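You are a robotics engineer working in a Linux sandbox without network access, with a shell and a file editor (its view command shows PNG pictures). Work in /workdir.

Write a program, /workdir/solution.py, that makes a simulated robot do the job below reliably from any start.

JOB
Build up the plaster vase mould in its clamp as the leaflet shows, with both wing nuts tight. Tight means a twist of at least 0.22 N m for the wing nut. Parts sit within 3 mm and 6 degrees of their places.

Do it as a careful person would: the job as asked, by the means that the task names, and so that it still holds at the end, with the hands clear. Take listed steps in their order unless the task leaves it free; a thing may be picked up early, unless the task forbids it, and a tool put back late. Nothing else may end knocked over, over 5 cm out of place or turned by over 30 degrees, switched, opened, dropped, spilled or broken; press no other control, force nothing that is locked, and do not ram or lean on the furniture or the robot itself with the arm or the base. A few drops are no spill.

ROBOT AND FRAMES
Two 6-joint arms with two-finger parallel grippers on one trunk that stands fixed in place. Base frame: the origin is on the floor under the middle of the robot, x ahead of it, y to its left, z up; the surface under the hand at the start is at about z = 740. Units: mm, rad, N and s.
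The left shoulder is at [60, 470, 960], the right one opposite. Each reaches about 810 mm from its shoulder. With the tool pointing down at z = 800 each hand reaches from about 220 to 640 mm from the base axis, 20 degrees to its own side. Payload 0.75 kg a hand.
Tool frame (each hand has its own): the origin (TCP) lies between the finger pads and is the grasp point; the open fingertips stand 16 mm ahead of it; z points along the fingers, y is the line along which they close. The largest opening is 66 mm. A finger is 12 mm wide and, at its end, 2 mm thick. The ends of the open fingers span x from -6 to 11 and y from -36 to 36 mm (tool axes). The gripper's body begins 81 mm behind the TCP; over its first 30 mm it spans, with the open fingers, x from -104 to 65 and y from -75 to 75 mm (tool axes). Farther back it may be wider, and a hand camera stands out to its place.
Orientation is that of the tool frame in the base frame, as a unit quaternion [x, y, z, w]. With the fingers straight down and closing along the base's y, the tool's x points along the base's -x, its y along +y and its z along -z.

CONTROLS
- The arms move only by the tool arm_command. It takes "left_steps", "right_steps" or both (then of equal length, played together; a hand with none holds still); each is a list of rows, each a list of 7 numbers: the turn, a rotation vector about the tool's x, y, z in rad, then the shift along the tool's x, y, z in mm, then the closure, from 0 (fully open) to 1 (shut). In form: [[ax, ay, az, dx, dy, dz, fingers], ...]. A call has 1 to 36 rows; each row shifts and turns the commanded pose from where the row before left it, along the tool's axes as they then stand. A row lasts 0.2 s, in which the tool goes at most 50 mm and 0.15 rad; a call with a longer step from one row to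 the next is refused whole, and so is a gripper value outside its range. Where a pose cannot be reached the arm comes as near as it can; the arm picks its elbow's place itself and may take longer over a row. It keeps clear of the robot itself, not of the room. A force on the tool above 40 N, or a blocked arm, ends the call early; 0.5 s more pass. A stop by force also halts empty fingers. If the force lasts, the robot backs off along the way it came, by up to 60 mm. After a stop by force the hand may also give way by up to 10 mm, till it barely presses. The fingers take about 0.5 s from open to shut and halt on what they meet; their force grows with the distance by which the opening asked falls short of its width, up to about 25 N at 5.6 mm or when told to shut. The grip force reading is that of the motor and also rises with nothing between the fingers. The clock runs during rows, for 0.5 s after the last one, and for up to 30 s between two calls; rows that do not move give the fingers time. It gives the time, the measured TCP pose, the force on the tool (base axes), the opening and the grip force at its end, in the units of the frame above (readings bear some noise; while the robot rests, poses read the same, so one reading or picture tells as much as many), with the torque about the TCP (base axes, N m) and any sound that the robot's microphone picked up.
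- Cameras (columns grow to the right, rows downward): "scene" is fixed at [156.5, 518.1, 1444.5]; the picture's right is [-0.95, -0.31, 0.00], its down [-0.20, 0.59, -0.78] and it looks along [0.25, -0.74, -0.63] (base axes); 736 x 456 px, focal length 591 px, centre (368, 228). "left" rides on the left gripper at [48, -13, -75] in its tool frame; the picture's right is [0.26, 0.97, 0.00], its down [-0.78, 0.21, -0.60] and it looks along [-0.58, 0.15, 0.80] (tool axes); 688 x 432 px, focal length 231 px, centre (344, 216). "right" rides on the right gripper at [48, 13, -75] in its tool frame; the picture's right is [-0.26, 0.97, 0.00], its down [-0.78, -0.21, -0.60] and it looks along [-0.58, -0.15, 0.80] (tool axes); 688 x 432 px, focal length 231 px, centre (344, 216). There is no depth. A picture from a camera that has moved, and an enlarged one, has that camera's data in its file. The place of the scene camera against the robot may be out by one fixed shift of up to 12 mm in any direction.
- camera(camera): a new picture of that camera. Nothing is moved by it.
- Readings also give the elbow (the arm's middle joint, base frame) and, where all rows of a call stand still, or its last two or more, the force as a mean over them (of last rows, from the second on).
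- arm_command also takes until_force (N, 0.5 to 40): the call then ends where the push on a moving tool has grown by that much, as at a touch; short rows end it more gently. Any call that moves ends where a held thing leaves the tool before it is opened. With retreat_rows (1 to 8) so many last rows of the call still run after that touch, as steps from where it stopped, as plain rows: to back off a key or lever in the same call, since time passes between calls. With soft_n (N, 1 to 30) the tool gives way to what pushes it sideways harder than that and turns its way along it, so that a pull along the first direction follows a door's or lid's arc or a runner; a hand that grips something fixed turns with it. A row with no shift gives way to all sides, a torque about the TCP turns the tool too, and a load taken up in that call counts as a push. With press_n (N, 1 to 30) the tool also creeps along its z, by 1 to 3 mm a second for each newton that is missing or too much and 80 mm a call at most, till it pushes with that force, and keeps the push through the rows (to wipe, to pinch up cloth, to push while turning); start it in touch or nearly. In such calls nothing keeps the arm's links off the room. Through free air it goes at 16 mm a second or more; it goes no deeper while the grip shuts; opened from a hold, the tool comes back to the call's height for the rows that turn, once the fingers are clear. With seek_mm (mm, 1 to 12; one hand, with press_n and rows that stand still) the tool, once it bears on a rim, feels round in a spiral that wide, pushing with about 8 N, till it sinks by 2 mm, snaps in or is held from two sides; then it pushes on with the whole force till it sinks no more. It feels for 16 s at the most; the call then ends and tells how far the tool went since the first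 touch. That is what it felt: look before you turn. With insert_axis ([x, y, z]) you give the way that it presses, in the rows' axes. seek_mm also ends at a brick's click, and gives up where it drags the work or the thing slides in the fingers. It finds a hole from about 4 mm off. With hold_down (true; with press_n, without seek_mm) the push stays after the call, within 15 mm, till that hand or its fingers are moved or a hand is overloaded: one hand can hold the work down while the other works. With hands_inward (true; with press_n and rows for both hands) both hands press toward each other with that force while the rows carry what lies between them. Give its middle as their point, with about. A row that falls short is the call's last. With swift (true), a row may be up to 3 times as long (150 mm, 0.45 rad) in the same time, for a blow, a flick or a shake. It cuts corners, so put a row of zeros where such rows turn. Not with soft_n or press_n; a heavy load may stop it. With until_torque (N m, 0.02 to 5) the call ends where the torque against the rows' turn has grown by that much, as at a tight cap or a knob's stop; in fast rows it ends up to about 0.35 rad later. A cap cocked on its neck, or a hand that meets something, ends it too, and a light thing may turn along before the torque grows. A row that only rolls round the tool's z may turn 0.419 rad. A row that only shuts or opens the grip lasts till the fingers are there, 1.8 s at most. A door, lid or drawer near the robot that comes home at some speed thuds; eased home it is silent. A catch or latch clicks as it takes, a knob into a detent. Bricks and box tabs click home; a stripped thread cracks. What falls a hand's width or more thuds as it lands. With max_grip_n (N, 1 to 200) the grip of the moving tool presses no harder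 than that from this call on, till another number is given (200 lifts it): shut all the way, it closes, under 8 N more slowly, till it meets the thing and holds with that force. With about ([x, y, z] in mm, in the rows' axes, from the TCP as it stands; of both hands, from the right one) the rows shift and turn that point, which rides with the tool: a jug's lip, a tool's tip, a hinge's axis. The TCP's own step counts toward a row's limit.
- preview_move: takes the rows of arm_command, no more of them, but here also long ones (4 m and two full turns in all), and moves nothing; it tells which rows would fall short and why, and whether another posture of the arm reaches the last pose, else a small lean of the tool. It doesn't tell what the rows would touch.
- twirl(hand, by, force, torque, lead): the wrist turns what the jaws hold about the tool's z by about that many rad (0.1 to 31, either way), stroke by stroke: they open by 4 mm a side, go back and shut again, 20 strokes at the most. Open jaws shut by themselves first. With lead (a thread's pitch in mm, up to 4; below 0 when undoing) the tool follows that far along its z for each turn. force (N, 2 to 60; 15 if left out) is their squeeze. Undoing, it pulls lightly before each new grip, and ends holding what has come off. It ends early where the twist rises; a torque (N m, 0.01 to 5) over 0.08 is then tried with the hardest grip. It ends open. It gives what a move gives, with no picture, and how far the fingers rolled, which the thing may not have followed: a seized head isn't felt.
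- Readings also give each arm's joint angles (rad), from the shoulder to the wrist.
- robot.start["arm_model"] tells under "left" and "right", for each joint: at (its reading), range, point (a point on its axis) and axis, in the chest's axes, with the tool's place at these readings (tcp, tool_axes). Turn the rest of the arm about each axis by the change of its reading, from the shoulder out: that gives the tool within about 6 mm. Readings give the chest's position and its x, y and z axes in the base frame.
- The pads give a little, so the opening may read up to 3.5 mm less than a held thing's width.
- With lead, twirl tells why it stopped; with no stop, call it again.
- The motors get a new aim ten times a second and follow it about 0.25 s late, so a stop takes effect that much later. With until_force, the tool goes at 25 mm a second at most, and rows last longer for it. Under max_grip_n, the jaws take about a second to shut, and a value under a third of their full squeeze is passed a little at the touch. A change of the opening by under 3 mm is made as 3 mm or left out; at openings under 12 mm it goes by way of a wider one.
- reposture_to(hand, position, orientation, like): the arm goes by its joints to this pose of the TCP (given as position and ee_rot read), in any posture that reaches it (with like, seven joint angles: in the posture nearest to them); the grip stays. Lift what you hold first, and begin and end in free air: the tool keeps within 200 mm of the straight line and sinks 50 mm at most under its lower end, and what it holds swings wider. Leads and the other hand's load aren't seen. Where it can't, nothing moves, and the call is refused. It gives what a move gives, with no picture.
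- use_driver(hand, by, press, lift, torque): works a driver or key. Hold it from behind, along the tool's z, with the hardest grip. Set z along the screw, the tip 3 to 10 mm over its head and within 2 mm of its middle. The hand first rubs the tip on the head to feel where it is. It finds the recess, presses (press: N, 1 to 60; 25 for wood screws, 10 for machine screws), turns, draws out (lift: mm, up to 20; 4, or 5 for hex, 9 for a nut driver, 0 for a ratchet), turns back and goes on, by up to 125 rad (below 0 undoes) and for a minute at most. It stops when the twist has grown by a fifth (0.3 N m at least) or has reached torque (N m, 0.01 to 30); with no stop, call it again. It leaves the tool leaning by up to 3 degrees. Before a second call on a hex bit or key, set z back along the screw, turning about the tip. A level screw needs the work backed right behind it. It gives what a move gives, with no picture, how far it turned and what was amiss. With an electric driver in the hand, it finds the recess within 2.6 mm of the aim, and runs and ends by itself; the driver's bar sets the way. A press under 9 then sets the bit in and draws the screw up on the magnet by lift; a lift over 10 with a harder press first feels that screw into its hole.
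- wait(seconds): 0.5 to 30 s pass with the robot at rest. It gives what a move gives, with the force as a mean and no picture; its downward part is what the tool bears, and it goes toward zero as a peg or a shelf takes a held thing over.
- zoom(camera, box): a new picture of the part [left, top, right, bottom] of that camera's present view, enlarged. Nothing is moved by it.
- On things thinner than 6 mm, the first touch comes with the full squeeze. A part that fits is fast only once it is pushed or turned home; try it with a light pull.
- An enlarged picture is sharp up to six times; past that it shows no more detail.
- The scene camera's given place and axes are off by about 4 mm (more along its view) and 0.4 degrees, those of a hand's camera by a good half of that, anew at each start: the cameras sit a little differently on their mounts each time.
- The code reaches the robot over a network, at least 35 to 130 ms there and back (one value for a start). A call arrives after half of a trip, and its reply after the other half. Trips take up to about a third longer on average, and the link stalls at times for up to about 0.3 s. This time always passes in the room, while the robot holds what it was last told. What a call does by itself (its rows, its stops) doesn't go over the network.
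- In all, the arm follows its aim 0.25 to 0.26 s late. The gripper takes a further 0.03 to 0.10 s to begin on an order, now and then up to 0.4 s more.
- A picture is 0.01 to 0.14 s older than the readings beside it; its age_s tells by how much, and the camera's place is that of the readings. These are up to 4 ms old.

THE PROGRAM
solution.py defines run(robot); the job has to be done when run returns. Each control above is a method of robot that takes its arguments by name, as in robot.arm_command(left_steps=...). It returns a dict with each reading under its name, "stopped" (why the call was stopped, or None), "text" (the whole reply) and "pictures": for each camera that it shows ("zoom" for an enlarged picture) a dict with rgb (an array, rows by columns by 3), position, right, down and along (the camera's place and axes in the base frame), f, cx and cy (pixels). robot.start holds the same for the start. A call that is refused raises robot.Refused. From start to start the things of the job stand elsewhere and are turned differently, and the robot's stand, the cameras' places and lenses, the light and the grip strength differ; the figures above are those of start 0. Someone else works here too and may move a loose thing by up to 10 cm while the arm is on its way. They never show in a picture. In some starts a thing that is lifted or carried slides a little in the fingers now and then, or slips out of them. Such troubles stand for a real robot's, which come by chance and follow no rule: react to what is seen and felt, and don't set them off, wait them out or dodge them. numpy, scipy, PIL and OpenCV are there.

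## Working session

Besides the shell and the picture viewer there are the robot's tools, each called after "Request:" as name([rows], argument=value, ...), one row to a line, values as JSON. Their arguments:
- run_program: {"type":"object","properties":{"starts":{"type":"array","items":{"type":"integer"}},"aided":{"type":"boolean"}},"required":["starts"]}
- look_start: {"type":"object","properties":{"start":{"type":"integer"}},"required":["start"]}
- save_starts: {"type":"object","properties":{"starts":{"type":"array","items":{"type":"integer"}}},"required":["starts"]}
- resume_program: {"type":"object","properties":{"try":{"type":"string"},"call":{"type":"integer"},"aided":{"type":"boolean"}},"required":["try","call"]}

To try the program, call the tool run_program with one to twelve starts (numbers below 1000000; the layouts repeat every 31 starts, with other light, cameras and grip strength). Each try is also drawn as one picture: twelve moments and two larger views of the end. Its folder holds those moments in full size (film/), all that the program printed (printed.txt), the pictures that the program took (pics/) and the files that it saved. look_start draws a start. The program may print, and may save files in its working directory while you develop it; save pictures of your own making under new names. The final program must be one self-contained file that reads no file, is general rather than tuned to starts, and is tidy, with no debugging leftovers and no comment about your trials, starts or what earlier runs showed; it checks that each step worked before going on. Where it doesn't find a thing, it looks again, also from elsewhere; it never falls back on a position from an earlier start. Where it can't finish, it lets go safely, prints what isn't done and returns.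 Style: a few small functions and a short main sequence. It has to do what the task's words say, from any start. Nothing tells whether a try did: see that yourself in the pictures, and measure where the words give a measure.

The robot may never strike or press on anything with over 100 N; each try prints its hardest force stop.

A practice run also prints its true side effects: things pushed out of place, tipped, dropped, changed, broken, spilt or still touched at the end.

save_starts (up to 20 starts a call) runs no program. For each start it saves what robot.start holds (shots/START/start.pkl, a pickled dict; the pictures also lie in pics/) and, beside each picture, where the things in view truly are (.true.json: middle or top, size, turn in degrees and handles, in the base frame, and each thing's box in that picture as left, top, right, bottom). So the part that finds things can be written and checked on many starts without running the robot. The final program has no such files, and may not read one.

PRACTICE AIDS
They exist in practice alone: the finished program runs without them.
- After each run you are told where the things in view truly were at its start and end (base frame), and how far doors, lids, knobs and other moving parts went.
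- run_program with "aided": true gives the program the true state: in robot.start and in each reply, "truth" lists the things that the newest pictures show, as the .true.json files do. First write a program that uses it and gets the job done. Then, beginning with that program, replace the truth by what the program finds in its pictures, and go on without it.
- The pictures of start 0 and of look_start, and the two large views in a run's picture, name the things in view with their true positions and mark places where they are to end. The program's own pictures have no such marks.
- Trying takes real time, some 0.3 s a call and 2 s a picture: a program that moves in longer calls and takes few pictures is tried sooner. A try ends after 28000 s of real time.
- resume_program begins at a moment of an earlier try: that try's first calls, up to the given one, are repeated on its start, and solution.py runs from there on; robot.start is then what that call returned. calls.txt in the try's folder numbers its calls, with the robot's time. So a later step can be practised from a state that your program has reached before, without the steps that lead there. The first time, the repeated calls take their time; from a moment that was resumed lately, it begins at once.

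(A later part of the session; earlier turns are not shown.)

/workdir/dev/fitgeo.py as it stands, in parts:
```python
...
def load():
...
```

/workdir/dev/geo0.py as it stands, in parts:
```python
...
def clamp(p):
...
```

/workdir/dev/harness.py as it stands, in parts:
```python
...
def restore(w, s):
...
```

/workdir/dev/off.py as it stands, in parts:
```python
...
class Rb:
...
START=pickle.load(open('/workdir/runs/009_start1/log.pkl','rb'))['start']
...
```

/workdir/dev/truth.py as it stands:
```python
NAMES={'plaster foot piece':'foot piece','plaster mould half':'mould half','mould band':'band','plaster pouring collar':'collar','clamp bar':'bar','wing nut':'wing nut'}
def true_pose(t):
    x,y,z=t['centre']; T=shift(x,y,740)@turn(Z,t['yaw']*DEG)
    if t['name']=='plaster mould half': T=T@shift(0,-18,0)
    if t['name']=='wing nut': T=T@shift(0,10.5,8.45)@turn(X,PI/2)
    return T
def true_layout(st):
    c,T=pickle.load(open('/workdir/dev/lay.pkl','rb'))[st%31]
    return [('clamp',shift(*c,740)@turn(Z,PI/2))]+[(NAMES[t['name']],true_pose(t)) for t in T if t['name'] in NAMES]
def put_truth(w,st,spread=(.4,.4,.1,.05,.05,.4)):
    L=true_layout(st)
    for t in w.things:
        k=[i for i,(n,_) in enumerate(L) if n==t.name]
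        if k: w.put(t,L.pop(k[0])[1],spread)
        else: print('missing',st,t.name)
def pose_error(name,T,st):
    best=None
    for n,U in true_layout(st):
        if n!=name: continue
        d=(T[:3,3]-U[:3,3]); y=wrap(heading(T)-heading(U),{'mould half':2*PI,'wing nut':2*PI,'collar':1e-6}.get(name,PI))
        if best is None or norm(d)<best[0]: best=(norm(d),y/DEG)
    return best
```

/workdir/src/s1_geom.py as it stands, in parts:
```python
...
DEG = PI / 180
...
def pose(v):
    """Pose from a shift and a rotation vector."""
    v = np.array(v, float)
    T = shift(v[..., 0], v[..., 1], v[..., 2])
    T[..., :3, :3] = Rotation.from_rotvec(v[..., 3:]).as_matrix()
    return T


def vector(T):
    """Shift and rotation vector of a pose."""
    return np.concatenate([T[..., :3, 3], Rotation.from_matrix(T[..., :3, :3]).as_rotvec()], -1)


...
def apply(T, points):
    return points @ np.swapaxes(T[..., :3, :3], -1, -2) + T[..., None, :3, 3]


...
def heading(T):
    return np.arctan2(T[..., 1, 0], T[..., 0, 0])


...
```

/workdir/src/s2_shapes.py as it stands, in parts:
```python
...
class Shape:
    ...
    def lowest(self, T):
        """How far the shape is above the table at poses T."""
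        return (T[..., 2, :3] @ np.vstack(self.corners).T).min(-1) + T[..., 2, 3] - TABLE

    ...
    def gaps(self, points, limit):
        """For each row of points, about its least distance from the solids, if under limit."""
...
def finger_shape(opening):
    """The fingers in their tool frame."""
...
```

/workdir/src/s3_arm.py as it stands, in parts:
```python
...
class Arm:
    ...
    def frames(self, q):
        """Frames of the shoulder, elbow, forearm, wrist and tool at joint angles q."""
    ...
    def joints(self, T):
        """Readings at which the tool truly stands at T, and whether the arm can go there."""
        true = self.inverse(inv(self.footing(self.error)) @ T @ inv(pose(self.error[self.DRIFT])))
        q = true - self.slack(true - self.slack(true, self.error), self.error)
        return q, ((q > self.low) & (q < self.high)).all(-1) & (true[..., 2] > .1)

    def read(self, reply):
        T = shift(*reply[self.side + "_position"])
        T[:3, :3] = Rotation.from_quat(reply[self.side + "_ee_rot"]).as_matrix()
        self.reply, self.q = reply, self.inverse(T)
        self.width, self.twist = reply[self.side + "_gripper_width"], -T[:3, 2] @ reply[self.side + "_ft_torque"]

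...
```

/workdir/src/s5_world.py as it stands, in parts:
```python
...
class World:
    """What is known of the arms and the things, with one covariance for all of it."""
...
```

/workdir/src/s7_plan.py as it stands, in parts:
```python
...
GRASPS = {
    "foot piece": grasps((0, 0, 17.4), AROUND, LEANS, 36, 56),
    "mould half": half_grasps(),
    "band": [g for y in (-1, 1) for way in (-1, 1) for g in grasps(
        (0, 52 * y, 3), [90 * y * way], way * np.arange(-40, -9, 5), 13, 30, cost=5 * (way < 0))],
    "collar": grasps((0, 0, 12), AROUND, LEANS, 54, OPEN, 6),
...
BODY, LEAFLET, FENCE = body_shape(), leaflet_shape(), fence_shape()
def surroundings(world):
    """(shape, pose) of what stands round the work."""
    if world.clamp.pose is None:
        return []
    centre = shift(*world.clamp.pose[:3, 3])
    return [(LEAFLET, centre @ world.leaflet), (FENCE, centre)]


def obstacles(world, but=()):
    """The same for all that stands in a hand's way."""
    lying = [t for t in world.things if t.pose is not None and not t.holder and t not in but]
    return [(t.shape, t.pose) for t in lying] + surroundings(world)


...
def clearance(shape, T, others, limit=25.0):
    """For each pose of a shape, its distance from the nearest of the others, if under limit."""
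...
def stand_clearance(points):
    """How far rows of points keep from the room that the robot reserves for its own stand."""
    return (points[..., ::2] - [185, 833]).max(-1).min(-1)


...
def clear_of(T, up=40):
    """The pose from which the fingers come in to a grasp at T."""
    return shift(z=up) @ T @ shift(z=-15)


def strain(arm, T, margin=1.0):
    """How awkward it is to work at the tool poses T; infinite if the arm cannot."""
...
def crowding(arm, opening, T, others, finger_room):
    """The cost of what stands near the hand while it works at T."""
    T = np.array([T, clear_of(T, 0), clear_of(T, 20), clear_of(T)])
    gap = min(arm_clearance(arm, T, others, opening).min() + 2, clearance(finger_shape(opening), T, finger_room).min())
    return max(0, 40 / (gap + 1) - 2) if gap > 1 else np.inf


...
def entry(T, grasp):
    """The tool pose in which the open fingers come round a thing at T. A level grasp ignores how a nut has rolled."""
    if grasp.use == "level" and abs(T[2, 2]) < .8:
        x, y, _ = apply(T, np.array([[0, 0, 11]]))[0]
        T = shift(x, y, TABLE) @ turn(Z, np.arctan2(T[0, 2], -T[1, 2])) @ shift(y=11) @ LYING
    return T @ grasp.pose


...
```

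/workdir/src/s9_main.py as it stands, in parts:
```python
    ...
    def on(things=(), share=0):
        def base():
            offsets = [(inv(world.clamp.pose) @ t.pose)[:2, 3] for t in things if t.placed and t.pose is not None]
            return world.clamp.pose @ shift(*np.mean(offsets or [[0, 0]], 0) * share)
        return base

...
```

View /workdir/runs/039_start30/film.png

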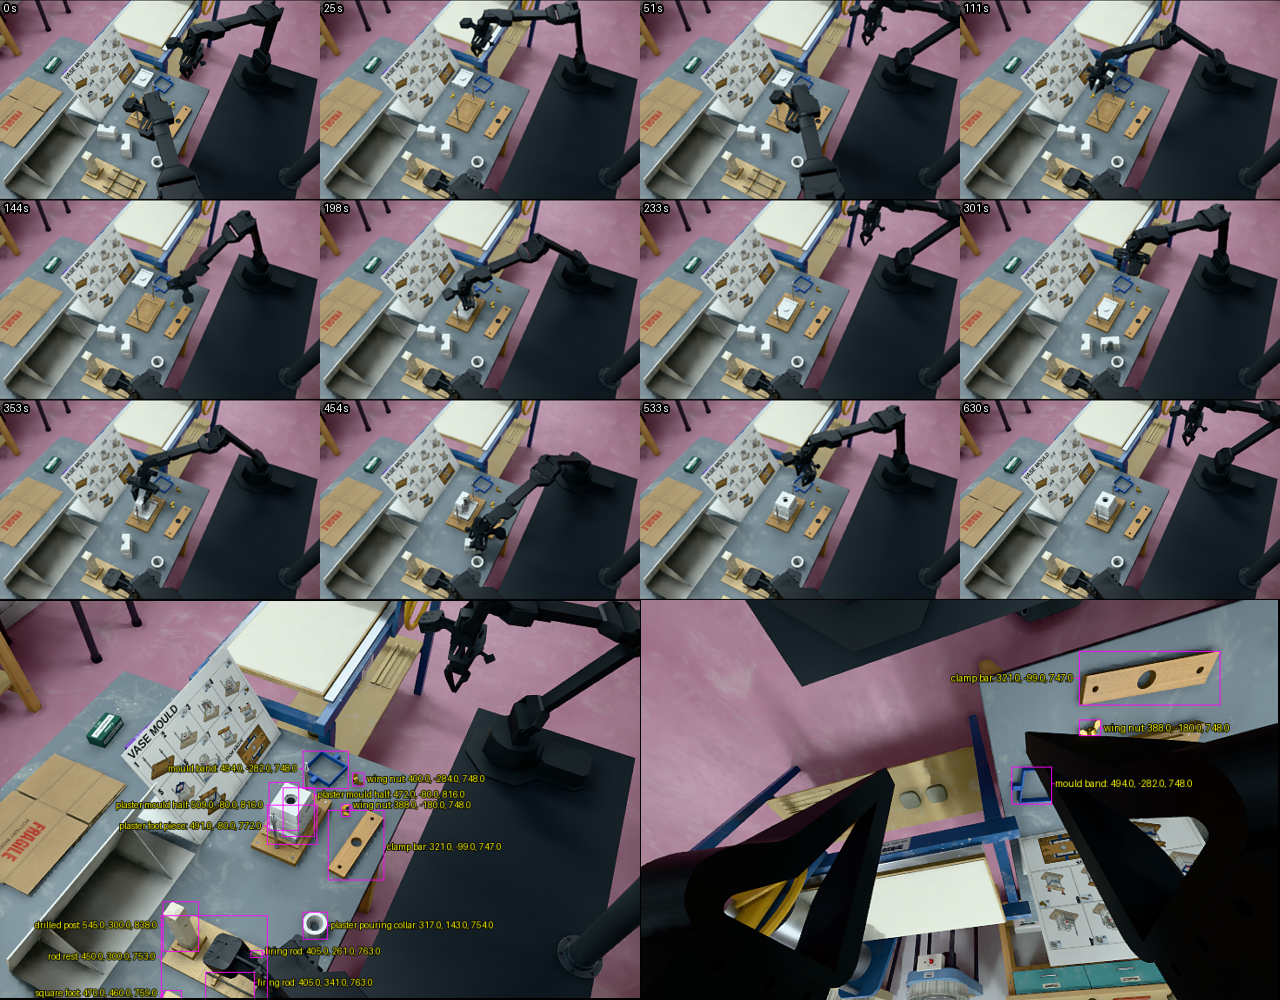

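```bash
cd /workdir && export OMP_NUM_THREADS=1 OPENBLAS_NUM_THREADS=1 && cat src/s3_arm.py | sed -n '1,90p'; cat > /tmp/t2.py <<'EOF'
exec(open('/workdir/dev/off.py').read())
for run,call in (('039_start23',191),('039_start25',272),('039_start30',208)):
    w=World(Rb(START)); restore(w,pickle.load(open(f'/workdir/runs/{run}/state{call:03d}.pkl','rb')))
    t=w.band; others=obstacles(w,[t]); loose=obstacles(w,[t,*(x for x in w.things if x.placed)])
    print(run,t.pose[:3,3],heading(t.pose)/DEG)
    for a in w.arms:
        for g in GRASPS['band']:
            T=entry(t.pose,g); s=strain(a,T[None])[0]
            G=(t.seat.on()@t.seat.places)@g.pose; sg=strain(a,G)
            if np.isfinite(s) or a.side=='right':
                print(a.side,g.pose[:3,3].round(0),'lean',round(np.arccos(-T[2,2])/DEG),g.cost,'s',round(s,1),'low',round(finger_shape(g.opening).lowest(T),1),'crowd',round(crowding(a,g.opening,T,others,others),1) if np.isfinite(s) else '', a.joints(T)[0].round(2), 'goal',sg.round(1),[round(crowding(a,g.opening,U,others,loose),1) for U,x in zip(G,sg) if np.isfinite(x)])
EOF
python3 /tmp/t2.py
```

```text
# ------------------------------------------------------------------- arms

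class Arm:
    """One arm: its kinematics, what is known of their errors, and its motion."""

    SPREAD = np.r_[[.05] * 6, [.05] * 4, [4] * 3, [.008] * 3, 1.8, 1.8, 4, [.005] * 3, [1] * 3, [.004] * 3]
    ZERO, FLEX, BASE, MOUNT, DRIFT = slice(0, 6), slice(6, 10), slice(10, 16), slice(16, 22), slice(22, 28)
    SAG, PLAY = np.array([0, -.008, 0, 0, 0, 0]), np.array([.003, .019, .005, .004, .004, .003])

    def __init__(self, robot, side):
        self.robot, self.side, self.sign, self.view = robot, side, 1 if side == "left" else -1, None
        start, model = robot.start, robot.start["arm_model"][side]
        shoulder, elbow, wrist = np.array(model["point"])[[1, 3, 5]]
        self.base = shift(*(shoulder + start["chest position"]))
        self.links = norm(elbow - shoulder), norm(wrist - elbow), norm(model["tcp"] - wrist)
        self.error = np.zeros(len(self.SPREAD))
        self.read(start)
        joints = [0, 1, 3, 4, 5, 6]
        zero = (self.q - np.array(start[side + "_joint angles"])[joints]) * [0, 1, 1, 0, 0, 0]
        self.low, self.high = np.array(model["range"])[joints].T + zero + [[.07], [-.07]]
        self.low[[2, 4]] = .3, .3
        self.aim, self.closure, self.held, self.grasp = self.q.copy(), 0.0, None, None
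        self.sag, self.way = self.SAG, np.zeros(6)
        self.lens = inv(self.forward(self.q)) @ camera_pose(start["pictures"][side])

    def frames(self, q):
        """Frames of the shoulder, elbow, forearm, wrist and tool at joint angles q."""
        q = np.moveaxis(q, -1, 0)
        shoulder = self.base @ turn(Z, q[0]) @ turn(Y, q[1])
        elbow = shoulder @ shift(z=self.links[0]) @ turn(Y, q[2])
        forearm = elbow @ shift(z=self.links[1]) @ turn(Z, q[3])
        wrist = forearm @ turn(Y, q[4])
        return shoulder, elbow, forearm, wrist, wrist @ turn(Z, q[5]) @ shift(z=self.links[2])

    def forward(self, q):
        return self.frames(q)[-1]

    def inverse(self, T):
        a, b, hand = self.links
        x, y, z = np.moveaxis(T[..., :3, 3] - hand * T[..., :3, 2] - self.base[:3, 3], -1, 0)
        bend = np.arccos(np.clip((x * x + y * y + z * z - a * a - b * b) / (2 * a * b), -1, 1))
        pan = np.arctan2(y, x)
        lift = np.arctan2(np.hypot(x, y), z) - np.arctan2(b * np.sin(bend), a + b * np.cos(bend))
        W = turn(Y, -lift - bend) @ turn(Z, -pan) @ T
        return np.stack([pan, lift, bend, np.arctan2(W[..., 1, 2], W[..., 0, 2]),
                         np.arccos(np.clip(W[..., 2, 2], -1, 1)), np.arctan2(W[..., 2, 1], -W[..., 2, 0])], -1)

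    def slack(self, q, error):
        """How far the joints truly stand from their readings: wrong zeros and bending under weight."""
        frames = self.frames(q)
        weight = frames[-1][..., :3, 3] - 120 * frames[-1][..., :3, 2]
        lever = [(np.cross(weight - F[..., :3, 3], [0, 0, -1]) * F[..., :3, axis]).sum(-1)
                 for F, axis in zip(frames, (Y, Y, Z, Y))]
        out = error[..., self.ZERO] + 0 * q
        out[..., 1:5] += error[..., self.FLEX] * np.stack(lever, -1) / 500
        return out

    def footing(self, error):
        return self.base @ pose(error[..., self.BASE]) @ inv(self.base)

    def tool(self, q=None, error=None):
        """True pose of the tool at readings q."""
        q, error = self.q if q is None else q, self.error if error is None else error
        return self.footing(error) @ self.forward(q + self.slack(q, error)) @ pose(error[..., self.DRIFT])

    def joints(self, T):
        """Readings at which the tool truly stands at T, and whether the arm can go there."""
        true = self.inverse(inv(self.footing(self.error)) @ T @ inv(pose(self.error[self.DRIFT])))
        q = true - self.slack(true - self.slack(true, self.error), self.error)
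        return q, ((q > self.low) & (q < self.high)).all(-1) & (true[..., 2] > .1)

    def read(self, reply):
        T = shift(*reply[self.side + "_position"])
        T[:3, :3] = Rotation.from_quat(reply[self.side + "_ee_rot"]).as_matrix()
        self.reply, self.q = reply, self.inverse(T)
        self.width, self.twist = reply[self.side + "_gripper_width"], -T[:3, 2] @ reply[self.side + "_ft_torque"]

    def rows(self, aim):
        """Rows that take the joints' aim to a new one; short ones while the elbow is nearly straight."""
        stride = np.interp(min(aim[2], self.aim[2]), [.45, .75], [10, 45])
        limit = .4 if np.allclose(aim[:5], self.aim[:5], atol=1e-9) else .14
        for count in itertools.count(2):
            T = self.forward(np.linspace(self.aim, aim, count))
            steps = vector(inv(T[:-1]) @ T[1:]).round(7)
            if norm(steps[:, :3], axis=1).max() < stride and norm(steps[:, 3:], axis=1).max() < limit:
                self.aim = np.array(aim)
                return [[*v[3:], *v[:3], self.closure] for v in steps.tolist()]

    def send(self, aims, **options):
039_start23 [ 307.3 -305.4  740. ] 117.16406663859524
right [ -0. -56.  21.] lean 40 5 s inf low 2.7 crowd  [ 0.6  1.   1.3 -0.   1.5 -3.1] goal [inf  2.] [0]
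right [ -0. -56.  21.] lean 35 5 s inf low 2.7 crowd  [ 0.6  1.   1.4 -0.   1.4 -3.1] goal [inf 1.5] [0]
right [ -0. -55.  21.] lean 30 5 s inf low 2.7 crowd  [ 0.6  0.9  1.4 -0.   1.3 -3.1] goal [inf 1.1] [0]
right [ -0. -54.  21.] lean 25 5 s inf low 2.7 crowd  [ 0.6  0.9  1.5 -0.   1.2 -3.1] goal [inf 0.7] [0]
right [ -0. -53.  21.] lean 20 5 s inf low 2.8 crowd  [ 0.6  0.8  1.6 -0.1  1.1 -3.1] goal [inf 0.5] [0]
right [ -0. -52.  21.] lean 15 5 s inf low 2.8 crowd  [ 0.6  0.8  1.7 -0.1  0.9 -3.1] goal [inf 0.3] [0]
right [  0. -51.  21.] lean 10 5 s inf low 2.8 crowd  [ 0.6  0.7  1.8 -0.1  0.8 -3.1] goal [2.2 0.1] [0, 0]
right [  0. -60.  17.] lean 40 0 s 1.9 low 2.7 crowd inf [ 0.6  1.   1.3 -0.   1.5  0. ] goal [inf  2.] [0]
right [  0. -60.  17.] lean 35 0 s 1.5 low 2.7 crowd inf [ 0.6  1.   1.4 -0.   1.4  0. ] goal [inf 1.5] [0]
right [  0. -60.  18.] lean 30 0 s 1.1 low 2.7 crowd inf [ 0.6  0.9  1.4 -0.   1.3  0. ] goal [inf 1.1] [0]
right [  0. -59.  19.] lean 25 0 s 0.8 low 2.7 crowd inf [ 0.6  0.9  1.5 -0.   1.2  0.1] goal [inf 0.7] [0]
right [  0. -59.  19.] lean 20 0 s 0.5 low 2.8 crowd inf [ 0.6  0.8  1.6 -0.1  1.1  0.1] goal [inf 0.5] [0]
right [  0. -58.  19.] lean 15 0 s 0.3 low 2.8 crowd inf [ 0.6  0.8  1.7 -0.1  0.9  0.1] goal [inf 0.3] [0]
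right [  0. -57.  19.] lean 10 0 s 0.1 low 2.8 crowd inf [ 0.6  0.7  1.8 -0.1  0.8  0.1] goal [inf 0.1] [0]
right [-0. 56. 21.] lean 40 5 s inf low 2.9 crowd  [ 0.8  0.6  2.7 -3.   0.9 -3.1] goal [ 2. inf] [0]
right [-0. 56. 21.] lean 35 5 s inf low 2.9 crowd  [ 0.8  0.5  2.7 -3.   0.7 -3.1] goal [1.5 inf] [0]
right [-0. 55. 21.] lean 30 5 s inf low 3.0 crowd  [ 0.8  0.5  2.6 -3.   0.5  3.1] goal [1.1 inf] [0]
right [-0. 54. 21.] lean 25 5 s inf low 3.0 crowd  [ 0.7  0.4  2.6 -2.9  0.3  3. ] goal [0.7 inf] [0]
right [-0. 53. 21.] lean 20 5 s inf low 3.0 crowd  [ 0.7  0.4  2.5 -2.8  0.1  2.9] goal [0.5 inf] [0]
right [-0. 52. 21.] lean 15 5 s inf low 3.0 crowd  [ 0.7  0.4  2.5 -1.5  0.   1.6] goal [0.3 inf] [0]
right [ 0. 51. 21.] lean 10 5 s inf low 3.1 crowd  [ 0.7  0.4  2.4 -0.3  0.1  0.3] goal [0.1 2.2] [0, 0]
right [ 0. 60. 17.] lean 40 0 s inf low 3.0 crowd  [ 0.8  0.7  2.7 -3.   0.9  0.1] goal [ 2. inf] [0]
right [ 0. 60. 17.] lean 35 0 s inf low 2.9 crowd  [ 0.8  0.6  2.7 -3.   0.7  0. ] goal [1.5 inf] [0]
right [ 0. 60. 18.] lean 30 0 s inf low 3.0 crowd  [ 0.8  0.5  2.7 -3.   0.5 -0. ] goal [1.1 inf] [0]
right [ 0. 59. 19.] lean 25 0 s inf low 3.0 crowd  [ 0.7  0.4  2.6 -2.9  0.3 -0.1] goal [0.7 inf] [0]
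right [ 0. 59. 19.] lean 20 0 s inf low 3.0 crowd  [ 0.7  0.4  2.6 -2.8  0.1 -0.2] goal [0.5 inf] [0]
right [ 0. 58. 19.] lean 15 0 s inf low 3.0 crowd  [ 0.7  0.4  2.5 -1.6  0.  -1.5] goal [0.3 inf] [0]
right [ 0. 57. 19.] lean 10 0 s inf low 3.0 crowd  [ 0.7  0.4  2.4 -0.2  0.1 -2.8] goal [0.1 inf] [0]
039_start25 [ 301.1 -323.1  739.7] 132.2076033303652
right [ -0. -56.  21.] lean 40 5 s inf low 2.5 crowd  [ 0.6  1.   1.4 -0.1  1.4  3.1] goal [inf 1.9] [0]
right [ -0. -56.  21.] lean 35 5 s inf low 2.5 crowd  [ 0.6  0.9  1.5 -0.1  1.4  3.1] goal [inf 1.5] [0]
right [ -0. -55.  21.] lean 30 5 s inf low 2.5 crowd  [ 0.6  0.9  1.5 -0.1  1.2  3.1] goal [inf 1.1] [0]
right [ -0. -54.  21.] lean 25 5 s inf low 2.6 crowd  [ 0.6  0.8  1.6 -0.1  1.1  3.1] goal [inf 0.8] [0]
right [ -0. -53.  21.] lean 20 5 s inf low 2.6 crowd  [ 0.6  0.8  1.7 -0.1  1.   3. ] goal [inf 0.5] [0]
right [ -0. -52.  21.] lean 15 5 s inf low 2.6 crowd  [ 0.6  0.7  1.8 -0.1  0.9  3. ] goal [inf 0.3] [0]
right [  0. -51.  21.] lean 10 5 s inf low 2.6 crowd  [ 0.6  0.7  1.9 -0.   0.8  3. ] goal [2.1 0.1] [0, 0]
right [  0. -60.  17.] lean 40 0 s 1.9 low 2.5 crowd inf [ 0.6  1.   1.4 -0.1  1.4 -0.1] goal [inf 1.9] [0]
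right [  0. -60.  17.] lean 35 0 s 1.5 low 2.5 crowd inf [ 0.6  0.9  1.4 -0.1  1.4 -0.1] goal [inf 1.5] [0]
right [  0. -60.  18.] lean 30 0 s 1.1 low 2.5 crowd inf [ 0.6  0.9  1.5 -0.1  1.2 -0.1] goal [inf 1.1] [0]
right [  0. -59.  19.] lean 25 0 s 0.8 low 2.6 crowd inf [ 0.6  0.8  1.6 -0.1  1.1 -0.1] goal [inf 0.8] [0]
right [  0. -59.  19.] lean 20 0 s 0.5 low 2.6 crowd inf [ 0.6  0.8  1.7 -0.1  1.  -0.1] goal [inf 0.5] [0]
right [  0. -58.  19.] lean 15 0 s 0.3 low 2.6 crowd inf [ 0.6  0.7  1.8 -0.1  0.9 -0.1] goal [inf 0.3] [0]
right [  0. -57.  19.] lean 10 0 s 0.1 low 2.6 crowd inf [ 0.6  0.7  1.8 -0.1  0.8 -0.1] goal [inf 0.1] [0]
right [-0. 56. 21.] lean 40 5 s inf low 2.6 crowd  [0.2 0.7 2.8 2.8 0.9 3. ] goal [1.9 inf] [0]
right [-0. 56. 21.] lean 35 5 s inf low 2.6 crowd  [0.3 0.6 2.7 2.8 0.7 3. ] goal [1.5 inf] [0]
right [-0. 55. 21.] lean 30 5 s inf low 2.6 crowd  [0.3 0.5 2.7 2.8 0.5 3.1] goal [1.1 inf] [0]
right [-0. 54. 21.] lean 25 5 s inf low 2.7 crowd  [ 0.4  0.4  2.6  2.7  0.3 -3.1] goal [0.8 inf] [0]
right [-0. 53. 21.] lean 20 5 s inf low 2.7 crowd  [ 0.4  0.4  2.6  2.6  0.2 -2.9] goal [0.5 inf] [0]
right [-0. 52. 21.] lean 15 5 s inf low 2.7 crowd  [ 0.5  0.4  2.5  1.9  0.1 -2.2] goal [0.3 inf] [0]
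right [ 0. 51. 21.] lean 10 5 s inf low 2.7 crowd  [ 0.5  0.4  2.5  0.3  0.1 -0.6] goal [0.1 2.1] [0, 0]
right [ 0. 60. 17.] lean 40 0 s inf low 2.6 crowd  [ 0.2  0.7  2.8  2.7  1.  -0.2] goal [1.9 inf] [0]
right [ 0. 60. 17.] lean 35 0 s inf low 2.6 crowd  [ 0.3  0.6  2.7  2.8  0.8 -0.1] goal [1.5 inf] [0]
right [ 0. 60. 18.] lean 30 0 s inf low 2.6 crowd  [ 0.3  0.5  2.7  2.8  0.6 -0. ] goal [1.1 inf] [0]
right [ 0. 59. 19.] lean 25 0 s inf low 2.7 crowd  [0.4 0.4 2.7 2.7 0.4 0.1] goal [0.8 inf] [0]
right [ 0. 59. 19.] lean 20 0 s inf low 2.7 crowd  [0.4 0.4 2.6 2.6 0.2 0.2] goal [0.5 inf] [0]
right [ 0. 58. 19.] lean 15 0 s inf low 2.7 crowd  [0.4 0.4 2.6 2.1 0.1 0.8] goal [0.3 inf] [0]
right [ 0. 57. 19.] lean 10 0 s inf low 2.7 crowd  [0.5 0.4 2.5 0.4 0.1 2.5] goal [0.1 inf] [0]
039_start30 [ 494.7 -280.6  739.9] -11.763282962653223
right [ -0. -56.  21.] lean 40 5 s 1.9 low 3.0 crowd inf [ 0.   0.8  1.7  1.1  0.8 -2.3] goal [inf 1.9] [0]
right [ -0. -56.  21.] lean 35 5 s 1.5 low 3.0 crowd inf [ 0.1  0.8  1.7  1.   0.7 -2.2] goal [inf 1.4] [0]
right [ -0. -55.  21.] lean 30 5 s 1.1 low 3.0 crowd inf [ 0.1  0.8  1.7  0.8  0.7 -2. ] goal [inf 1.1] [0]
right [ -0. -54.  21.] lean 25 5 s 0.8 low 3.0 crowd inf [ 0.1  0.8  1.7  0.7  0.7 -1.9] goal [inf 0.7] [0]
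right [ -0. -53.  21.] lean 20 5 s 0.5 low 3.1 crowd inf [ 0.2  0.8  1.6  0.5  0.7 -1.7] goal [inf 0.5] [0]
right [ -0. -52.  21.] lean 15 5 s 0.3 low 3.1 crowd inf [ 0.2  0.8  1.6  0.4  0.7 -1.5] goal [inf 0.3] [0]
right [  0. -51.  21.] lean 10 5 s 0.1 low 3.1 crowd inf [ 0.3  0.8  1.6  0.2  0.7 -1.3] goal [inf 0.1] [0]
right [  0. -60.  17.] lean 40 0 s 1.9 low 3.0 crowd inf [0.  0.9 1.7 1.1 0.8 0.8] goal [inf 1.9] [0]
right [  0. -60.  17.] lean 35 0 s 1.5 low 3.0 crowd inf [0.1 0.8 1.7 1.  0.7 1. ] goal [inf 1.4] [0]
right [  0. -60.  18.] lean 30 0 s 1.1 low 3.0 crowd inf [0.1 0.8 1.7 0.8 0.7 1.1] goal [inf 1.1] [0]
right [  0. -59.  19.] lean 25 0 s 0.8 low 3.0 crowd inf [0.1 0.8 1.7 0.7 0.7 1.3] goal [inf 0.7] [0]
right [  0. -59.  19.] lean 20 0 s 0.5 low 3.1 crowd inf [0.2 0.8 1.6 0.5 0.7 1.5] goal [inf 0.5] [0]
right [  0. -58.  19.] lean 15 0 s 0.3 low 3.1 crowd inf [0.2 0.8 1.6 0.4 0.7 1.6] goal [inf 0.3] [0]
right [  0. -57.  19.] lean 10 0 s 0.1 low 3.1 crowd inf [0.2 0.8 1.6 0.2 0.7 1.8] goal [inf 0.1] [0]
right [-0. 56. 21.] lean 40 5 s inf low 2.6 crowd  [ 0.7  1.6  0.2 -0.5  1.9  2.4] goal [1.9 inf] [0]
right [-0. 56. 21.] lean 35 5 s inf low 2.6 crowd  [ 0.7  1.4  0.4 -0.4  1.8  2.4] goal [1.4 inf] [0]
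right [-0. 55. 21.] lean 30 5 s 4.0 low 2.6 crowd inf [ 0.6  1.3  0.6 -0.4  1.6  2.4] goal [1.1 inf] [0]
right [-0. 54. 21.] lean 25 5 s 1.0 low 2.6 crowd inf [ 0.6  1.2  0.7 -0.3  1.5  2.4] goal [0.7 inf] [0]
right [-0. 53. 21.] lean 20 5 s 0.5 low 2.6 crowd inf [ 0.6  1.2  0.8 -0.3  1.4  2.4] goal [0.5 inf] [0]
right [-0. 52. 21.] lean 15 5 s 0.3 low 2.7 crowd inf [ 0.6  1.1  0.9 -0.2  1.3  2.4] goal [0.3 inf] [0]
right [ 0. 51. 21.] lean 10 5 s 0.1 low 2.7 crowd inf [ 0.6  1.1  1.  -0.2  1.2  2.3] goal [0.1 inf] [0]
right [ 0. 60. 17.] lean 40 0 s inf low 2.6 crowd  [ 0.7  1.6  0.1 -0.5  2.  -0.8] goal [1.9 inf] [0]
right [ 0. 60. 17.] lean 35 0 s inf low 2.6 crowd  [ 0.7  1.4  0.4 -0.4  1.8 -0.7] goal [1.4 inf] [0]
right [ 0. 60. 18.] lean 30 0 s inf low 2.6 crowd  [ 0.6  1.3  0.6 -0.4  1.6 -0.7] goal [1.1 inf] [0]
right [ 0. 59. 19.] lean 25 0 s 1.2 low 2.6 crowd inf [ 0.6  1.3  0.7 -0.3  1.5 -0.7] goal [0.7 inf] [0]
right [ 0. 59. 19.] lean 20 0 s 0.5 low 2.6 crowd inf [ 0.6  1.2  0.8 -0.3  1.4 -0.7] goal [0.5 inf] [0]
right [ 0. 58. 19.] lean 15 0 s 0.3 low 2.7 crowd inf [ 0.6  1.1  0.9 -0.2  1.3 -0.8] goal [0.3 inf] [0]
right [ 0. 57. 19.] lean 10 0 s 0.1 low 2.7 crowd inf [ 0.6  1.1  1.  -0.1  1.2 -0.8] goal [0.1 inf] [0]
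```

```bash
cd /workdir && export OMP_NUM_THREADS=1 OPENBLAS_NUM_THREADS=1 && cat > /tmp/t2.py <<'EOF'
exec(open('/workdir/dev/off.py').read())
for run,call in (('039_start23',191),('039_start25',272),('039_start30',208)):
    w=World(Rb(START)); restore(w,pickle.load(open(f'/workdir/runs/{run}/state{call:03d}.pkl','rb')))
    t=w.band; a=w.arms[0] if w.arms[0].side=='right' else w.arms[1]
    names=[(x.name,x.shape,x.pose) for x in w.things if x is not t]+[('leaflet',*surroundings(w)[0]),('fence',*surroundings(w)[1])]
    print(run,t.pose[:3,3],heading(t.pose)/DEG,w.clamp.pose[:3,3], vector(w.leaflet))
    for g in GRASPS['band']:
        T=entry(t.pose,g); s=strain(a,T[None])[0]
        if np.isfinite(s):
            TT=np.array([T, clear_of(T, 0), clear_of(T, 20), clear_of(T)])
            out=[]
            for n,sh,U in names:
                _, elbow, wrist, _, read = a.frames(a.joints(TT)[0])
                forearm = np.linspace(elbow[:, :3, 3], wrist[:, :3, 3], 16, axis=1)
                v=[(sh.gaps(apply(inv(U), forearm), 75) - 50).min(), clearance(BODY,TT,[(sh,U)]).min(), clearance(finger_shape(g.opening),TT,[(sh,U)]).min()]
                if min(v)<10: out.append((n,np.round(v,1)))
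            print(g.pose[:3,3].round(0),'lean',round(np.arccos(-T[2,2])/DEG),g.cost,out,BODY.lowest(TT).min().round(), stand_clearance(apply(read, BODY.wire)).min().round())
EOF
python3 /tmp/t2.py
```

```text
039_start23 [ 307.3 -305.4  740. ] 117.16406663859524 [ 439.8 -128.6  740.1] [154. -63.   0.   0.   0.   0.]
[  0. -60.  17.] lean 40 0 [('clamp', array([-28.1, -27. ,   7.2])), ('foot piece', array([25. ,  1.7, 16.9])), ('mould half', array([ 2.9,  3.6, 25. ])), ('mould half', array([ 2.8, -5.4, 25. ]))] 17.0 147.0
[  0. -60.  17.] lean 35 0 [('clamp', array([-30.5, -27. ,   9.9])), ('foot piece', array([25. ,  1.6, 21.3])), ('mould half', array([14.1, -2. , 25. ]))] 30.0 140.0
[  0. -60.  18.] lean 30 0 [('clamp', array([-20.5, -24.2,  11.3])), ('foot piece', array([25. ,  4.2, 25. ])), ('mould half', array([24.1,  3.1, 25. ]))] 43.0 133.0
[  0. -59.  19.] lean 25 0 [('clamp', array([-12. , -20. ,  13.9])), ('mould half', array([25. ,  9.6, 25. ]))] 56.0 126.0
[  0. -59.  19.] lean 20 0 [('clamp', array([-4.9, -9. , 16.2]))] 68.0 119.0
[  0. -58.  19.] lean 15 0 [('clamp', array([ 0.9, -9. , 17.9]))] 80.0 112.0
[  0. -57.  19.] lean 10 0 [('clamp', array([18.3, -9. , 19.8]))] 90.0 105.0
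039_start25 [ 301.1 -323.1  739.7] 132.2076033303652 [ 440.2 -131.   740.1] [146. -55.   0.   0.   0.   0.]
[  0. -60.  17.] lean 40 0 [('clamp', array([-35.4, -38.8,  13.2])), ('foot piece', array([ 25. , -17.2,  25. ])), ('mould half', array([  0.8, -11.1,  25. ])), ('mould half', array([  1.3, -20.4,  25. ]))] 17.0 124.0
[  0. -60.  17.] lean 35 0 [('clamp', array([-32. , -36.3,  16. ])), ('foot piece', array([25. , -9.1, 25. ])), ('mould half', array([12.1, -9.6, 25. ])), ('mould half', array([ 12.7, -19.1,  25. ]))] 30.0 119.0
[  0. -60.  18.] lean 30 0 [('clamp', array([-21.9, -21.6,  19.5])), ('foot piece', array([25. ,  0.3, 25. ])), ('mould half', array([22.1, -9.6, 25. ])), ('mould half', array([ 22.7, -13.9,  25. ]))] 43.0 113.0
[  0. -59.  19.] lean 25 0 [('clamp', array([-13.3, -21.5,  21.7])), ('mould half', array([25. , -7.4, 25. ])), ('mould half', array([ 25. , -10.8,  25. ]))] 56.0 107.0
[  0. -59.  19.] lean 20 0 [('clamp', array([ -1.2, -22.3,  25. ])), ('mould half', array([25. , -4.6, 25. ])), ('mould half', array([25. , -4.1, 25. ]))] 68.0 101.0
[  0. -58.  19.] lean 15 0 [('clamp', array([ 13.8, -22.3,  25. ])), ('mould half', array([25. ,  0.9, 25. ])), ('mould half', array([25. ,  8.9, 25. ]))] 80.0 96.0
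[  0. -57.  19.] lean 10 0 [('clamp', array([ 25. , -17.1,  25. ])), ('mould half', array([25. ,  7.7, 25. ]))] 90.0 89.0
039_start30 [ 494.7 -280.6  739.9] -11.763282962653223 [489.9 -78.7 740. ] [176. -55.   0.   0.   0.   0.]
[ -0. -56.  21.] lean 40 5 [('fence', array([ 23.2, -17.1,   6.5]))] 25.0 199.0
[ -0. -56.  21.] lean 35 5 [('fence', array([ 25. , -17.2,   5.5]))] 34.0 200.0
[ -0. -55.  21.] lean 30 5 [('fence', array([ 25. , -17.2,   4.4]))] 42.0 202.0
[ -0. -54.  21.] lean 25 5 [('fence', array([ 25. , -16. ,   4.5]))] 51.0 204.0
[ -0. -53.  21.] lean 20 5 [('fence', array([ 25. , -17.3,   4.4]))] 58.0 206.0
[ -0. -52.  21.] lean 15 5 [('fence', array([ 25. , -15. ,   4.3]))] 66.0 208.0
[  0. -51.  21.] lean 10 5 [('fence', array([ 25. , -11.1,   4.6]))] 73.0 211.0
[  0. -60.  17.] lean 40 0 [('fence', array([ 22.7, -17.1,   7.5]))] 18.0 199.0
[  0. -60.  17.] lean 35 0 [('fence', array([ 25. , -17.2,   6.5]))] 31.0 201.0
[  0. -60.  18.] lean 30 0 [('fence', array([ 25. , -17.2,   5.5]))] 44.0 203.0
[  0. -59.  19.] lean 25 0 [('fence', array([ 25. , -16. ,   4.4]))] 57.0 204.0
[  0. -59.  19.] lean 20 0 [('fence', array([ 25. , -17.1,   4.4]))] 69.0 207.0
[  0. -58.  19.] lean 15 0 [('fence', array([ 25. , -15.3,   4.3]))] 81.0 209.0
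[  0. -57.  19.] lean 10 0 [('fence', array([ 24.6, -11.3,   4.4]))] 90.0 211.0
[-0. 55. 21.] lean 30 5 [('clamp', array([-11.6, -23.3,  -5.1])), ('foot piece', array([25. , -1.4, 25. ])), ('mould half', array([ 25. , -12.9,  25. ])), ('mould half', array([25. , -6.9, 25. ]))] 41.0 247.0
[-0. 54. 21.] lean 25 5 [('clamp', array([-10.2, -23.3,  -1.7])), ('foot piece', array([25. ,  5.5, 25. ])), ('mould half', array([ 25. , -10.5,  25. ])), ('mould half', array([25. ,  2.8, 25. ]))] 49.0 245.0
[-0. 53. 21.] lean 20 5 [('clamp', array([ -3.6, -23.3,   5.6])), ('mould half', array([25. , -3.1, 25. ])), ('mould half', array([25. ,  3.1, 25. ]))] 57.0 244.0
[-0. 52. 21.] lean 15 5 [('clamp', array([  1.5, -20.5,   8.3])), ('mould half', array([25. ,  6.4, 25. ])), ('mould half', array([25.,  6., 25.]))] 65.0 242.0
[ 0. 51. 21.] lean 10 5 [('clamp', array([  4.9, -12.1,  10. ]))] 72.0 240.0
[ 0. 59. 19.] lean 25 0 [('clamp', array([-12.2, -23.3,  -3.5])), ('foot piece', array([25. ,  8.1, 25. ])), ('mould half', array([ 25. , -20.4,  25. ])), ('mould half', array([25. , -1.2, 24. ]))] 55.0 245.0
[ 0. 59. 19.] lean 20 0 [('clamp', array([ -5.2, -23.3,   0. ])), ('mould half', array([ 25. , -24.8,  25. ])), ('mould half', array([25. ,  8.1, 25. ]))] 68.0 244.0
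[ 0. 58. 19.] lean 15 0 [('clamp', array([  0.3, -23.3,   6.1])), ('mould half', array([ 25. , -24.5,  25. ])), ('mould half', array([25.,  9., 25.]))] 80.0 242.0
[ 0. 57. 19.] lean 10 0 [('clamp', array([  4.1, -17.3,   9.5])), ('mould half', array([ 25. , -20.3,  25. ])), ('mould half', array([25. ,  8.6, 25. ]))] 90.0 240.0
```

View /workdir/runs/039_start23/film.png

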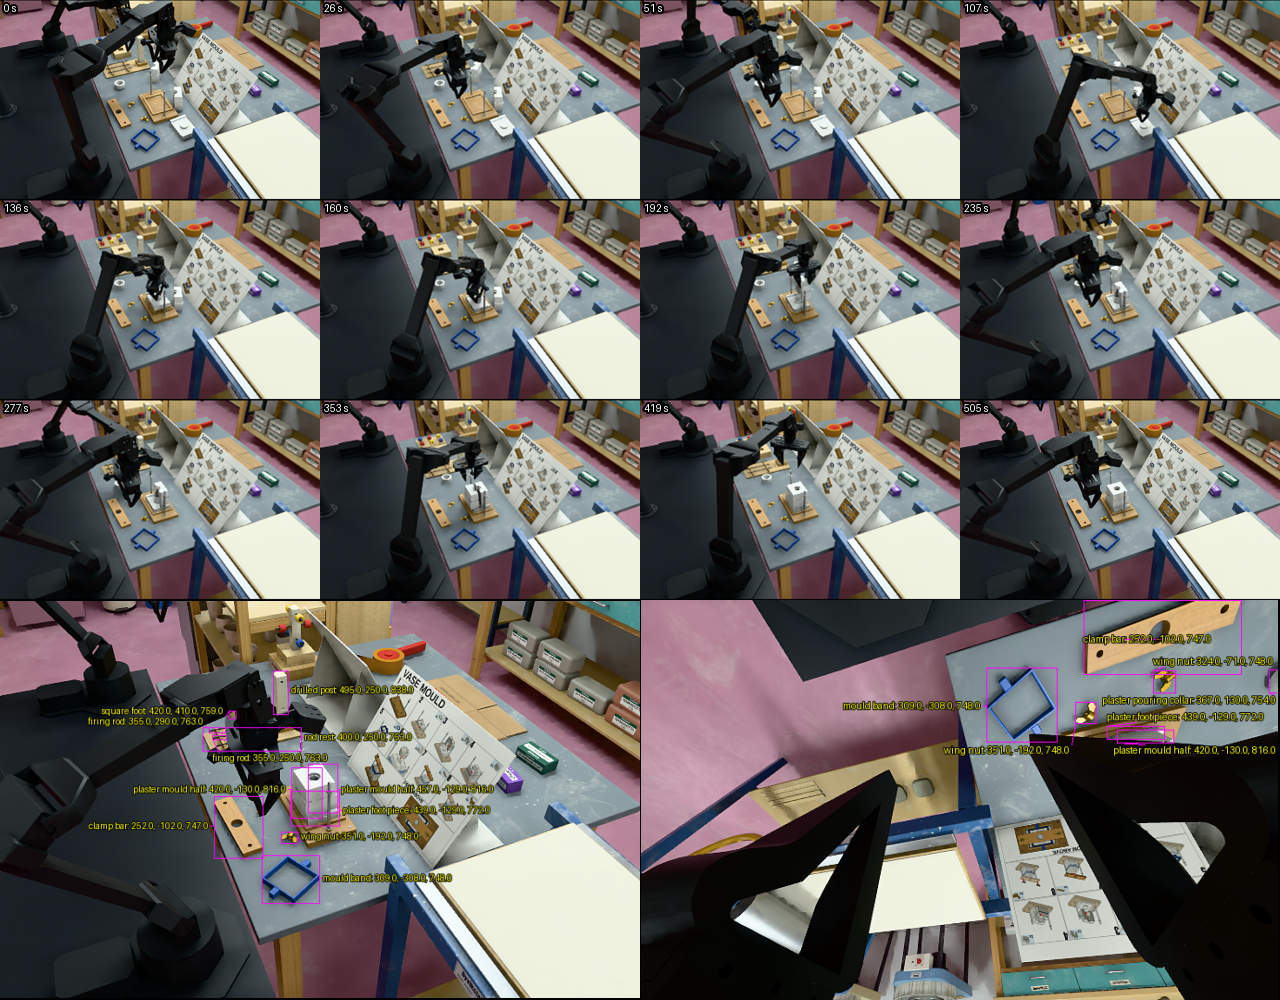

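```bash
cd /workdir && cat dev/tplan.py; cat dev/mc.py; cat dev/truth.py; ls shots | head -40 | tr '\n' ' '; sed -n '1,96p' src/s1_geom.py
```

```text
exec(open('/workdir/dev/off.py').read())
L=pickle.load(open('/workdir/runs/009_start1/log.pkl','rb'))
def why(w,t):
    out=[]
    for arm in w.arms:
        G=GRASPS[t.name]; E=np.array([entry(w.where(t),g) for g in G]); c=strain(arm,E); ok=np.flatnonzero(np.isfinite(c)); best=(-99,'')
        for k in ok:
            U=E[k]; U=np.array([U, clear_of(U,0),clear_of(U,20),clear_of(U)])
            names=[o.name for o in w.things if o is not t]+['fence']; r=[]
            for n,o in zip(names,obstacles(w,[t])):
                r+=[(arm_clearance(arm,U,[o]).min()+2,'body-'+n),(clearance(finger_shape(G[k].opening),U,[o]).min(),'fing-'+n)]
            m=min(r)
            if m[0]>best[0]: best=(round(float(m[0]),1),m[1],int(lean(U[0])),round(float(c[k]),1))
        out.append((arm.side[0],len(ok),*best))
    return str(out)
def lean(T): return round(np.arccos(-T[2,2])/DEG)
LEAF={0:255,1:254,2:288,3:232,5:273,6:274,7:291,8:283,9:258,10:253,11:249,12:277,14:276,15:249,16:257,17:277,18:264,13:285}
def setup(st):
    w=World(Rb(L['start'])); put_truth(w,st); C=w.clamp.pose
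    w.leaflet=shift(LEAF.get(st,250)-97,-55)
    return w
def pick(w,arm,t,g):
    global out
    E=entry(w.where(t),g); out+=' %s%d'%(arm.side[0],lean(E))+''+({11:'h',14:'H',32:'D',37:'F',27:'N',}.get(g.width,'')+('S%d'%g.cost)*(g.use=='shift' and t in w.halves))+'o'*(t is w.band and g.cost>0)
    if t.holder: t.holder.held=None
    arm.q=arm.joints(E if not t.holder else shift(z=35)@E)[0]; t.pose=inv(g.pose); t.holder=arm; arm.held=t; arm.grasp=g; arm.width=g.width; t.disturbed=True
def end(w,arm,T,s):
    global out
    t=arm.held; out+='/%d'%lean(T@arm.grasp.pose)+s
    if s=='A': arm.q=arm.joints(T@arm.grasp.pose)[0]; return
    t.pose=T; t.holder=arm.held=None; t.placed=s==''; t.relays+=s!=''
def carry(w,a,T): end(w,a,T,'A')
def insert(w,a,T): end(w,a,T,'')
def set_down(w,a,T): end(w,a,T,'T' if T[2,2]>.9 else 'L')
def sits(*a): return True
def note(t):
    global out
    out+=' !'+str(t)[:12]
real_bring,real_room=bring,make_room
def bring(w,t,ahead=()):
    global out
    if not t.placed: out+='|'+'*'*bool(ahead)+t.name[:2]
    return real_bring(w,t,ahead)
def make_room(w,t):
    global search_for_lost
    P=t.pose
    def search_for_lost(w):
        if t.pose is None: t.pose=P
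    real_room(w,t)
def screw(w,n,tq):
    global out
    a,t=fork_post(w,n); out+=' s%s%d'%(a.side[0],round(np.arccos(t[2,2])/DEG)); return True
find_clamp=park=lambda *a:None
if __name__=='__main__':
  for st in map(int,sys.argv[1:]):
    w=setup(st); t0=time.time(); out=''
    try: build(w)
    except Trouble as e: out+=' FAIL '+str(e)
    print(st,out,round(time.time()-t0),flush=True)
import sys; args=sys.argv[1:]; sys.argv=['x']
exec(open('/workdir/dev/tplan.py').read().split("if __name__")[0])
import re
def cases():
    out=[]
    for f in sorted(glob.glob('/workdir/runs/03[45]*/log.txt')):
        run=f.split('/')[-2]; L=open(f).read().split('\n'); n={}
        for i,l in enumerate(L):
            m=re.match(r' *(\d+) BRING (.*) t\d+',l)
            if m and any('PICK' in x for x in L[i:i+4]): out.append((run,int(m[1]),m[2],[x for x in L[i:i+4] if 'PICK' in x][0]))
    return out
def make(seed):
    rnd=np.random.default_rng(seed); run,c,name,pl=CASES[rnd.integers(len(CASES))]
    w=World(Rb(START)); restore(w,pickle.load(open(f'/workdir/runs/{run}/state{c:03d}.pkl','rb')))
    if any(t.pose is None or t.holder for t in w.things): return
    v=np.array(pl.split('at [')[1].split(']')[0].split()[:2],float)
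    t=min([t for t in w.things if t.name==name],key=lambda t:norm((inv(w.clamp.pose)@t.pose)[:2,3]-v))
    if t.placed: return
    others=obstacles(w,[t]); cl=w.clamp.pose[:2,3]
    for _ in range(50):
        a,r=rnd.uniform(0,2*PI),rnd.uniform(30,100); p=t.pose[:2,3]+r*np.array([np.cos(a),np.sin(a)])
        if t in w.nuts: T=shift(*p,TABLE)@turn(Z,rnd.uniform(0,2*PI))@NUT_RESTS[rnd.choice([0,0,2,3,4,4])]
        else: T=shift(*p,TABLE)@turn(Z,heading(t.pose)+rnd.uniform(-.25,.25))
        if clearance(t.shape,T[None],others)[0]>8 and apply(T,t.shape.wire)[:,0].min()>cl[0]-235: break
    else: return
    t.pose=T; t.disturbed=True
    return run,c,w,t
CASES=cases()
if __name__=='__main__':
  for seed in range(int(args[0]),int(args[1])):
    m=make(seed)
    if not m: continue
    run,c,w,t=m; out=''; t0=time.time(); p=t.pose[:2,3]-w.clamp.pose[:2,3]; yaw=heading(t.pose)/DEG
    order=[w.foot,*w.halves,w.band,w.collar,w.bar,*w.nuts]; k=order.index(t)
    early=not w.foot.placed and k>2 or k>2 and not w.halves[0].placed
    try:
        if early:
            ahead=[(u.shape,w.clamp.pose@u.seat.places[0]) for u in order[:min(k,6)]]
            if p[0]>50 and abs(p[1])<190: bring(w,t,ahead)
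        else: bring(w,t)
    except Trouble as e: out+=' FAIL '+str(e)
    print(seed,run,c,t.name,'early'*early,'x%d'%w.clamp.pose[0,3],p.round(),round(yaw),out,round(time.time()-t0),flush=True)
NAMES={'plaster foot piece':'foot piece','plaster mould half':'mould half','mould band':'band','plaster pouring collar':'collar','clamp bar':'bar','wing nut':'wing nut'}
def true_pose(t):
    x,y,z=t['centre']; T=shift(x,y,740)@turn(Z,t['yaw']*DEG)
    if t['name']=='plaster mould half': T=T@shift(0,-18,0)
    if t['name']=='wing nut': T=T@shift(0,10.5,8.45)@turn(X,PI/2)
    return T
def true_layout(st):
    c,T=pickle.load(open('/workdir/dev/lay.pkl','rb'))[st%31]
    return [('clamp',shift(*c,740)@turn(Z,PI/2))]+[(NAMES[t['name']],true_pose(t)) for t in T if t['name'] in NAMES]
def put_truth(w,st,spread=(.4,.4,.1,.05,.05,.4)):
    L=true_layout(st)
    for t in w.things:
        k=[i for i,(n,_) in enumerate(L) if n==t.name]
        if k: w.put(t,L.pop(k[0])[1],spread)
        else: print('missing',st,t.name)
def pose_error(name,T,st):
    best=None
    for n,U in true_layout(st):
        if n!=name: continue
        d=(T[:3,3]-U[:3,3]); y=wrap(heading(T)-heading(U),{'mould half':2*PI,'wing nut':2*PI,'collar':1e-6}.get(name,PI))
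        if best is None or norm(d)<best[0]: best=(norm(d),y/DEG)
    return best
0 1 10 11 12 13 14 15 16 17 18 19 2 3 4 5 6 7 8 9 """Builds the plaster vase mould in its clamp and tightens both wing nuts.

Every part has a small edge model. The hand cameras fit these models, and one
filter keeps both the parts' poses and each arm's true kinematics up to date.
Units: mm and rad. Poses are 4 x 4 matrices, or stacks of them.
"""
import collections
import contextlib
import functools
import itertools

import cv2
import numpy as np
from numpy.linalg import inv, norm
from scipy.spatial import ConvexHull
from scipy.spatial.transform import Rotation

TABLE = 740.0
OPEN = 66.0
TIPS, FINGER_END = np.array([3.0, 0, 12]), np.array([0, 0, 16.44])
ROD_X, ROD_TOP = 82.0, 162.0
SNUG, FIRM, TIGHT = .25, .34, .4
X, Y, Z = 0, 1, 2
PI = np.pi
DEG = PI / 180


class Trouble(Exception):
    """A step did not work."""


class Slid(Trouble):
    """The held thing has moved in the fingers, so that its way has to be planned anew."""


class NoWay(Trouble):
    """No chain of grasps brings a thing to its place."""


# ------------------------------------------------------------------ poses

def shift(x=0.0, y=0.0, z=0.0):
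    p = np.stack(np.broadcast_arrays(x, y, z), -1)
    T = np.tile(np.eye(4), p.shape[:-1] + (1, 1))
    T[..., :3, 3] = p
    return T


def turn(axis, angle):
    T = np.tile(np.eye(4), np.shape(angle) + (1, 1))
    i, j = (axis + 1) % 3, (axis + 2) % 3
    T[..., i, i] = T[..., j, j] = np.cos(angle)
    T[..., j, i] = np.sin(angle)
    T[..., i, j] = -T[..., j, i]
    return T


def pose(v):
    """Pose from a shift and a rotation vector."""
    v = np.array(v, float)
    T = shift(v[..., 0], v[..., 1], v[..., 2])
    T[..., :3, :3] = Rotation.from_rotvec(v[..., 3:]).as_matrix()
    return T


def vector(T):
    """Shift and rotation vector of a pose."""
    return np.concatenate([T[..., :3, 3], Rotation.from_matrix(T[..., :3, :3]).as_rotvec()], -1)


def nudge(T, v):
    """T shifted, and turned about its own origin, along the outer axes."""
    D = pose(v)
    out = D @ T
    out[..., :3, 3] = T[..., :3, 3] + D[..., :3, 3]
    return out


def apply(T, points):
    return points @ np.swapaxes(T[..., :3, :3], -1, -2) + T[..., None, :3, 3]


def line(A, B, step=5.0):
    """Poses along the straight way from A to B, without A."""
    v = np.r_[B[:3, 3] - A[:3, 3], vector(B @ inv(A))[3:]]
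    n = int(max(norm(v[:3]), 150 * norm(v[3:])) / step) + 1
    return nudge(A, np.arange(1, n + 1)[:, None] / n * v)


def heading(T):
    return np.arctan2(T[..., 1, 0], T[..., 0, 0])


def wrap(angle, period=2 * PI):
    return (angle + period / 2) % period - period / 2
```

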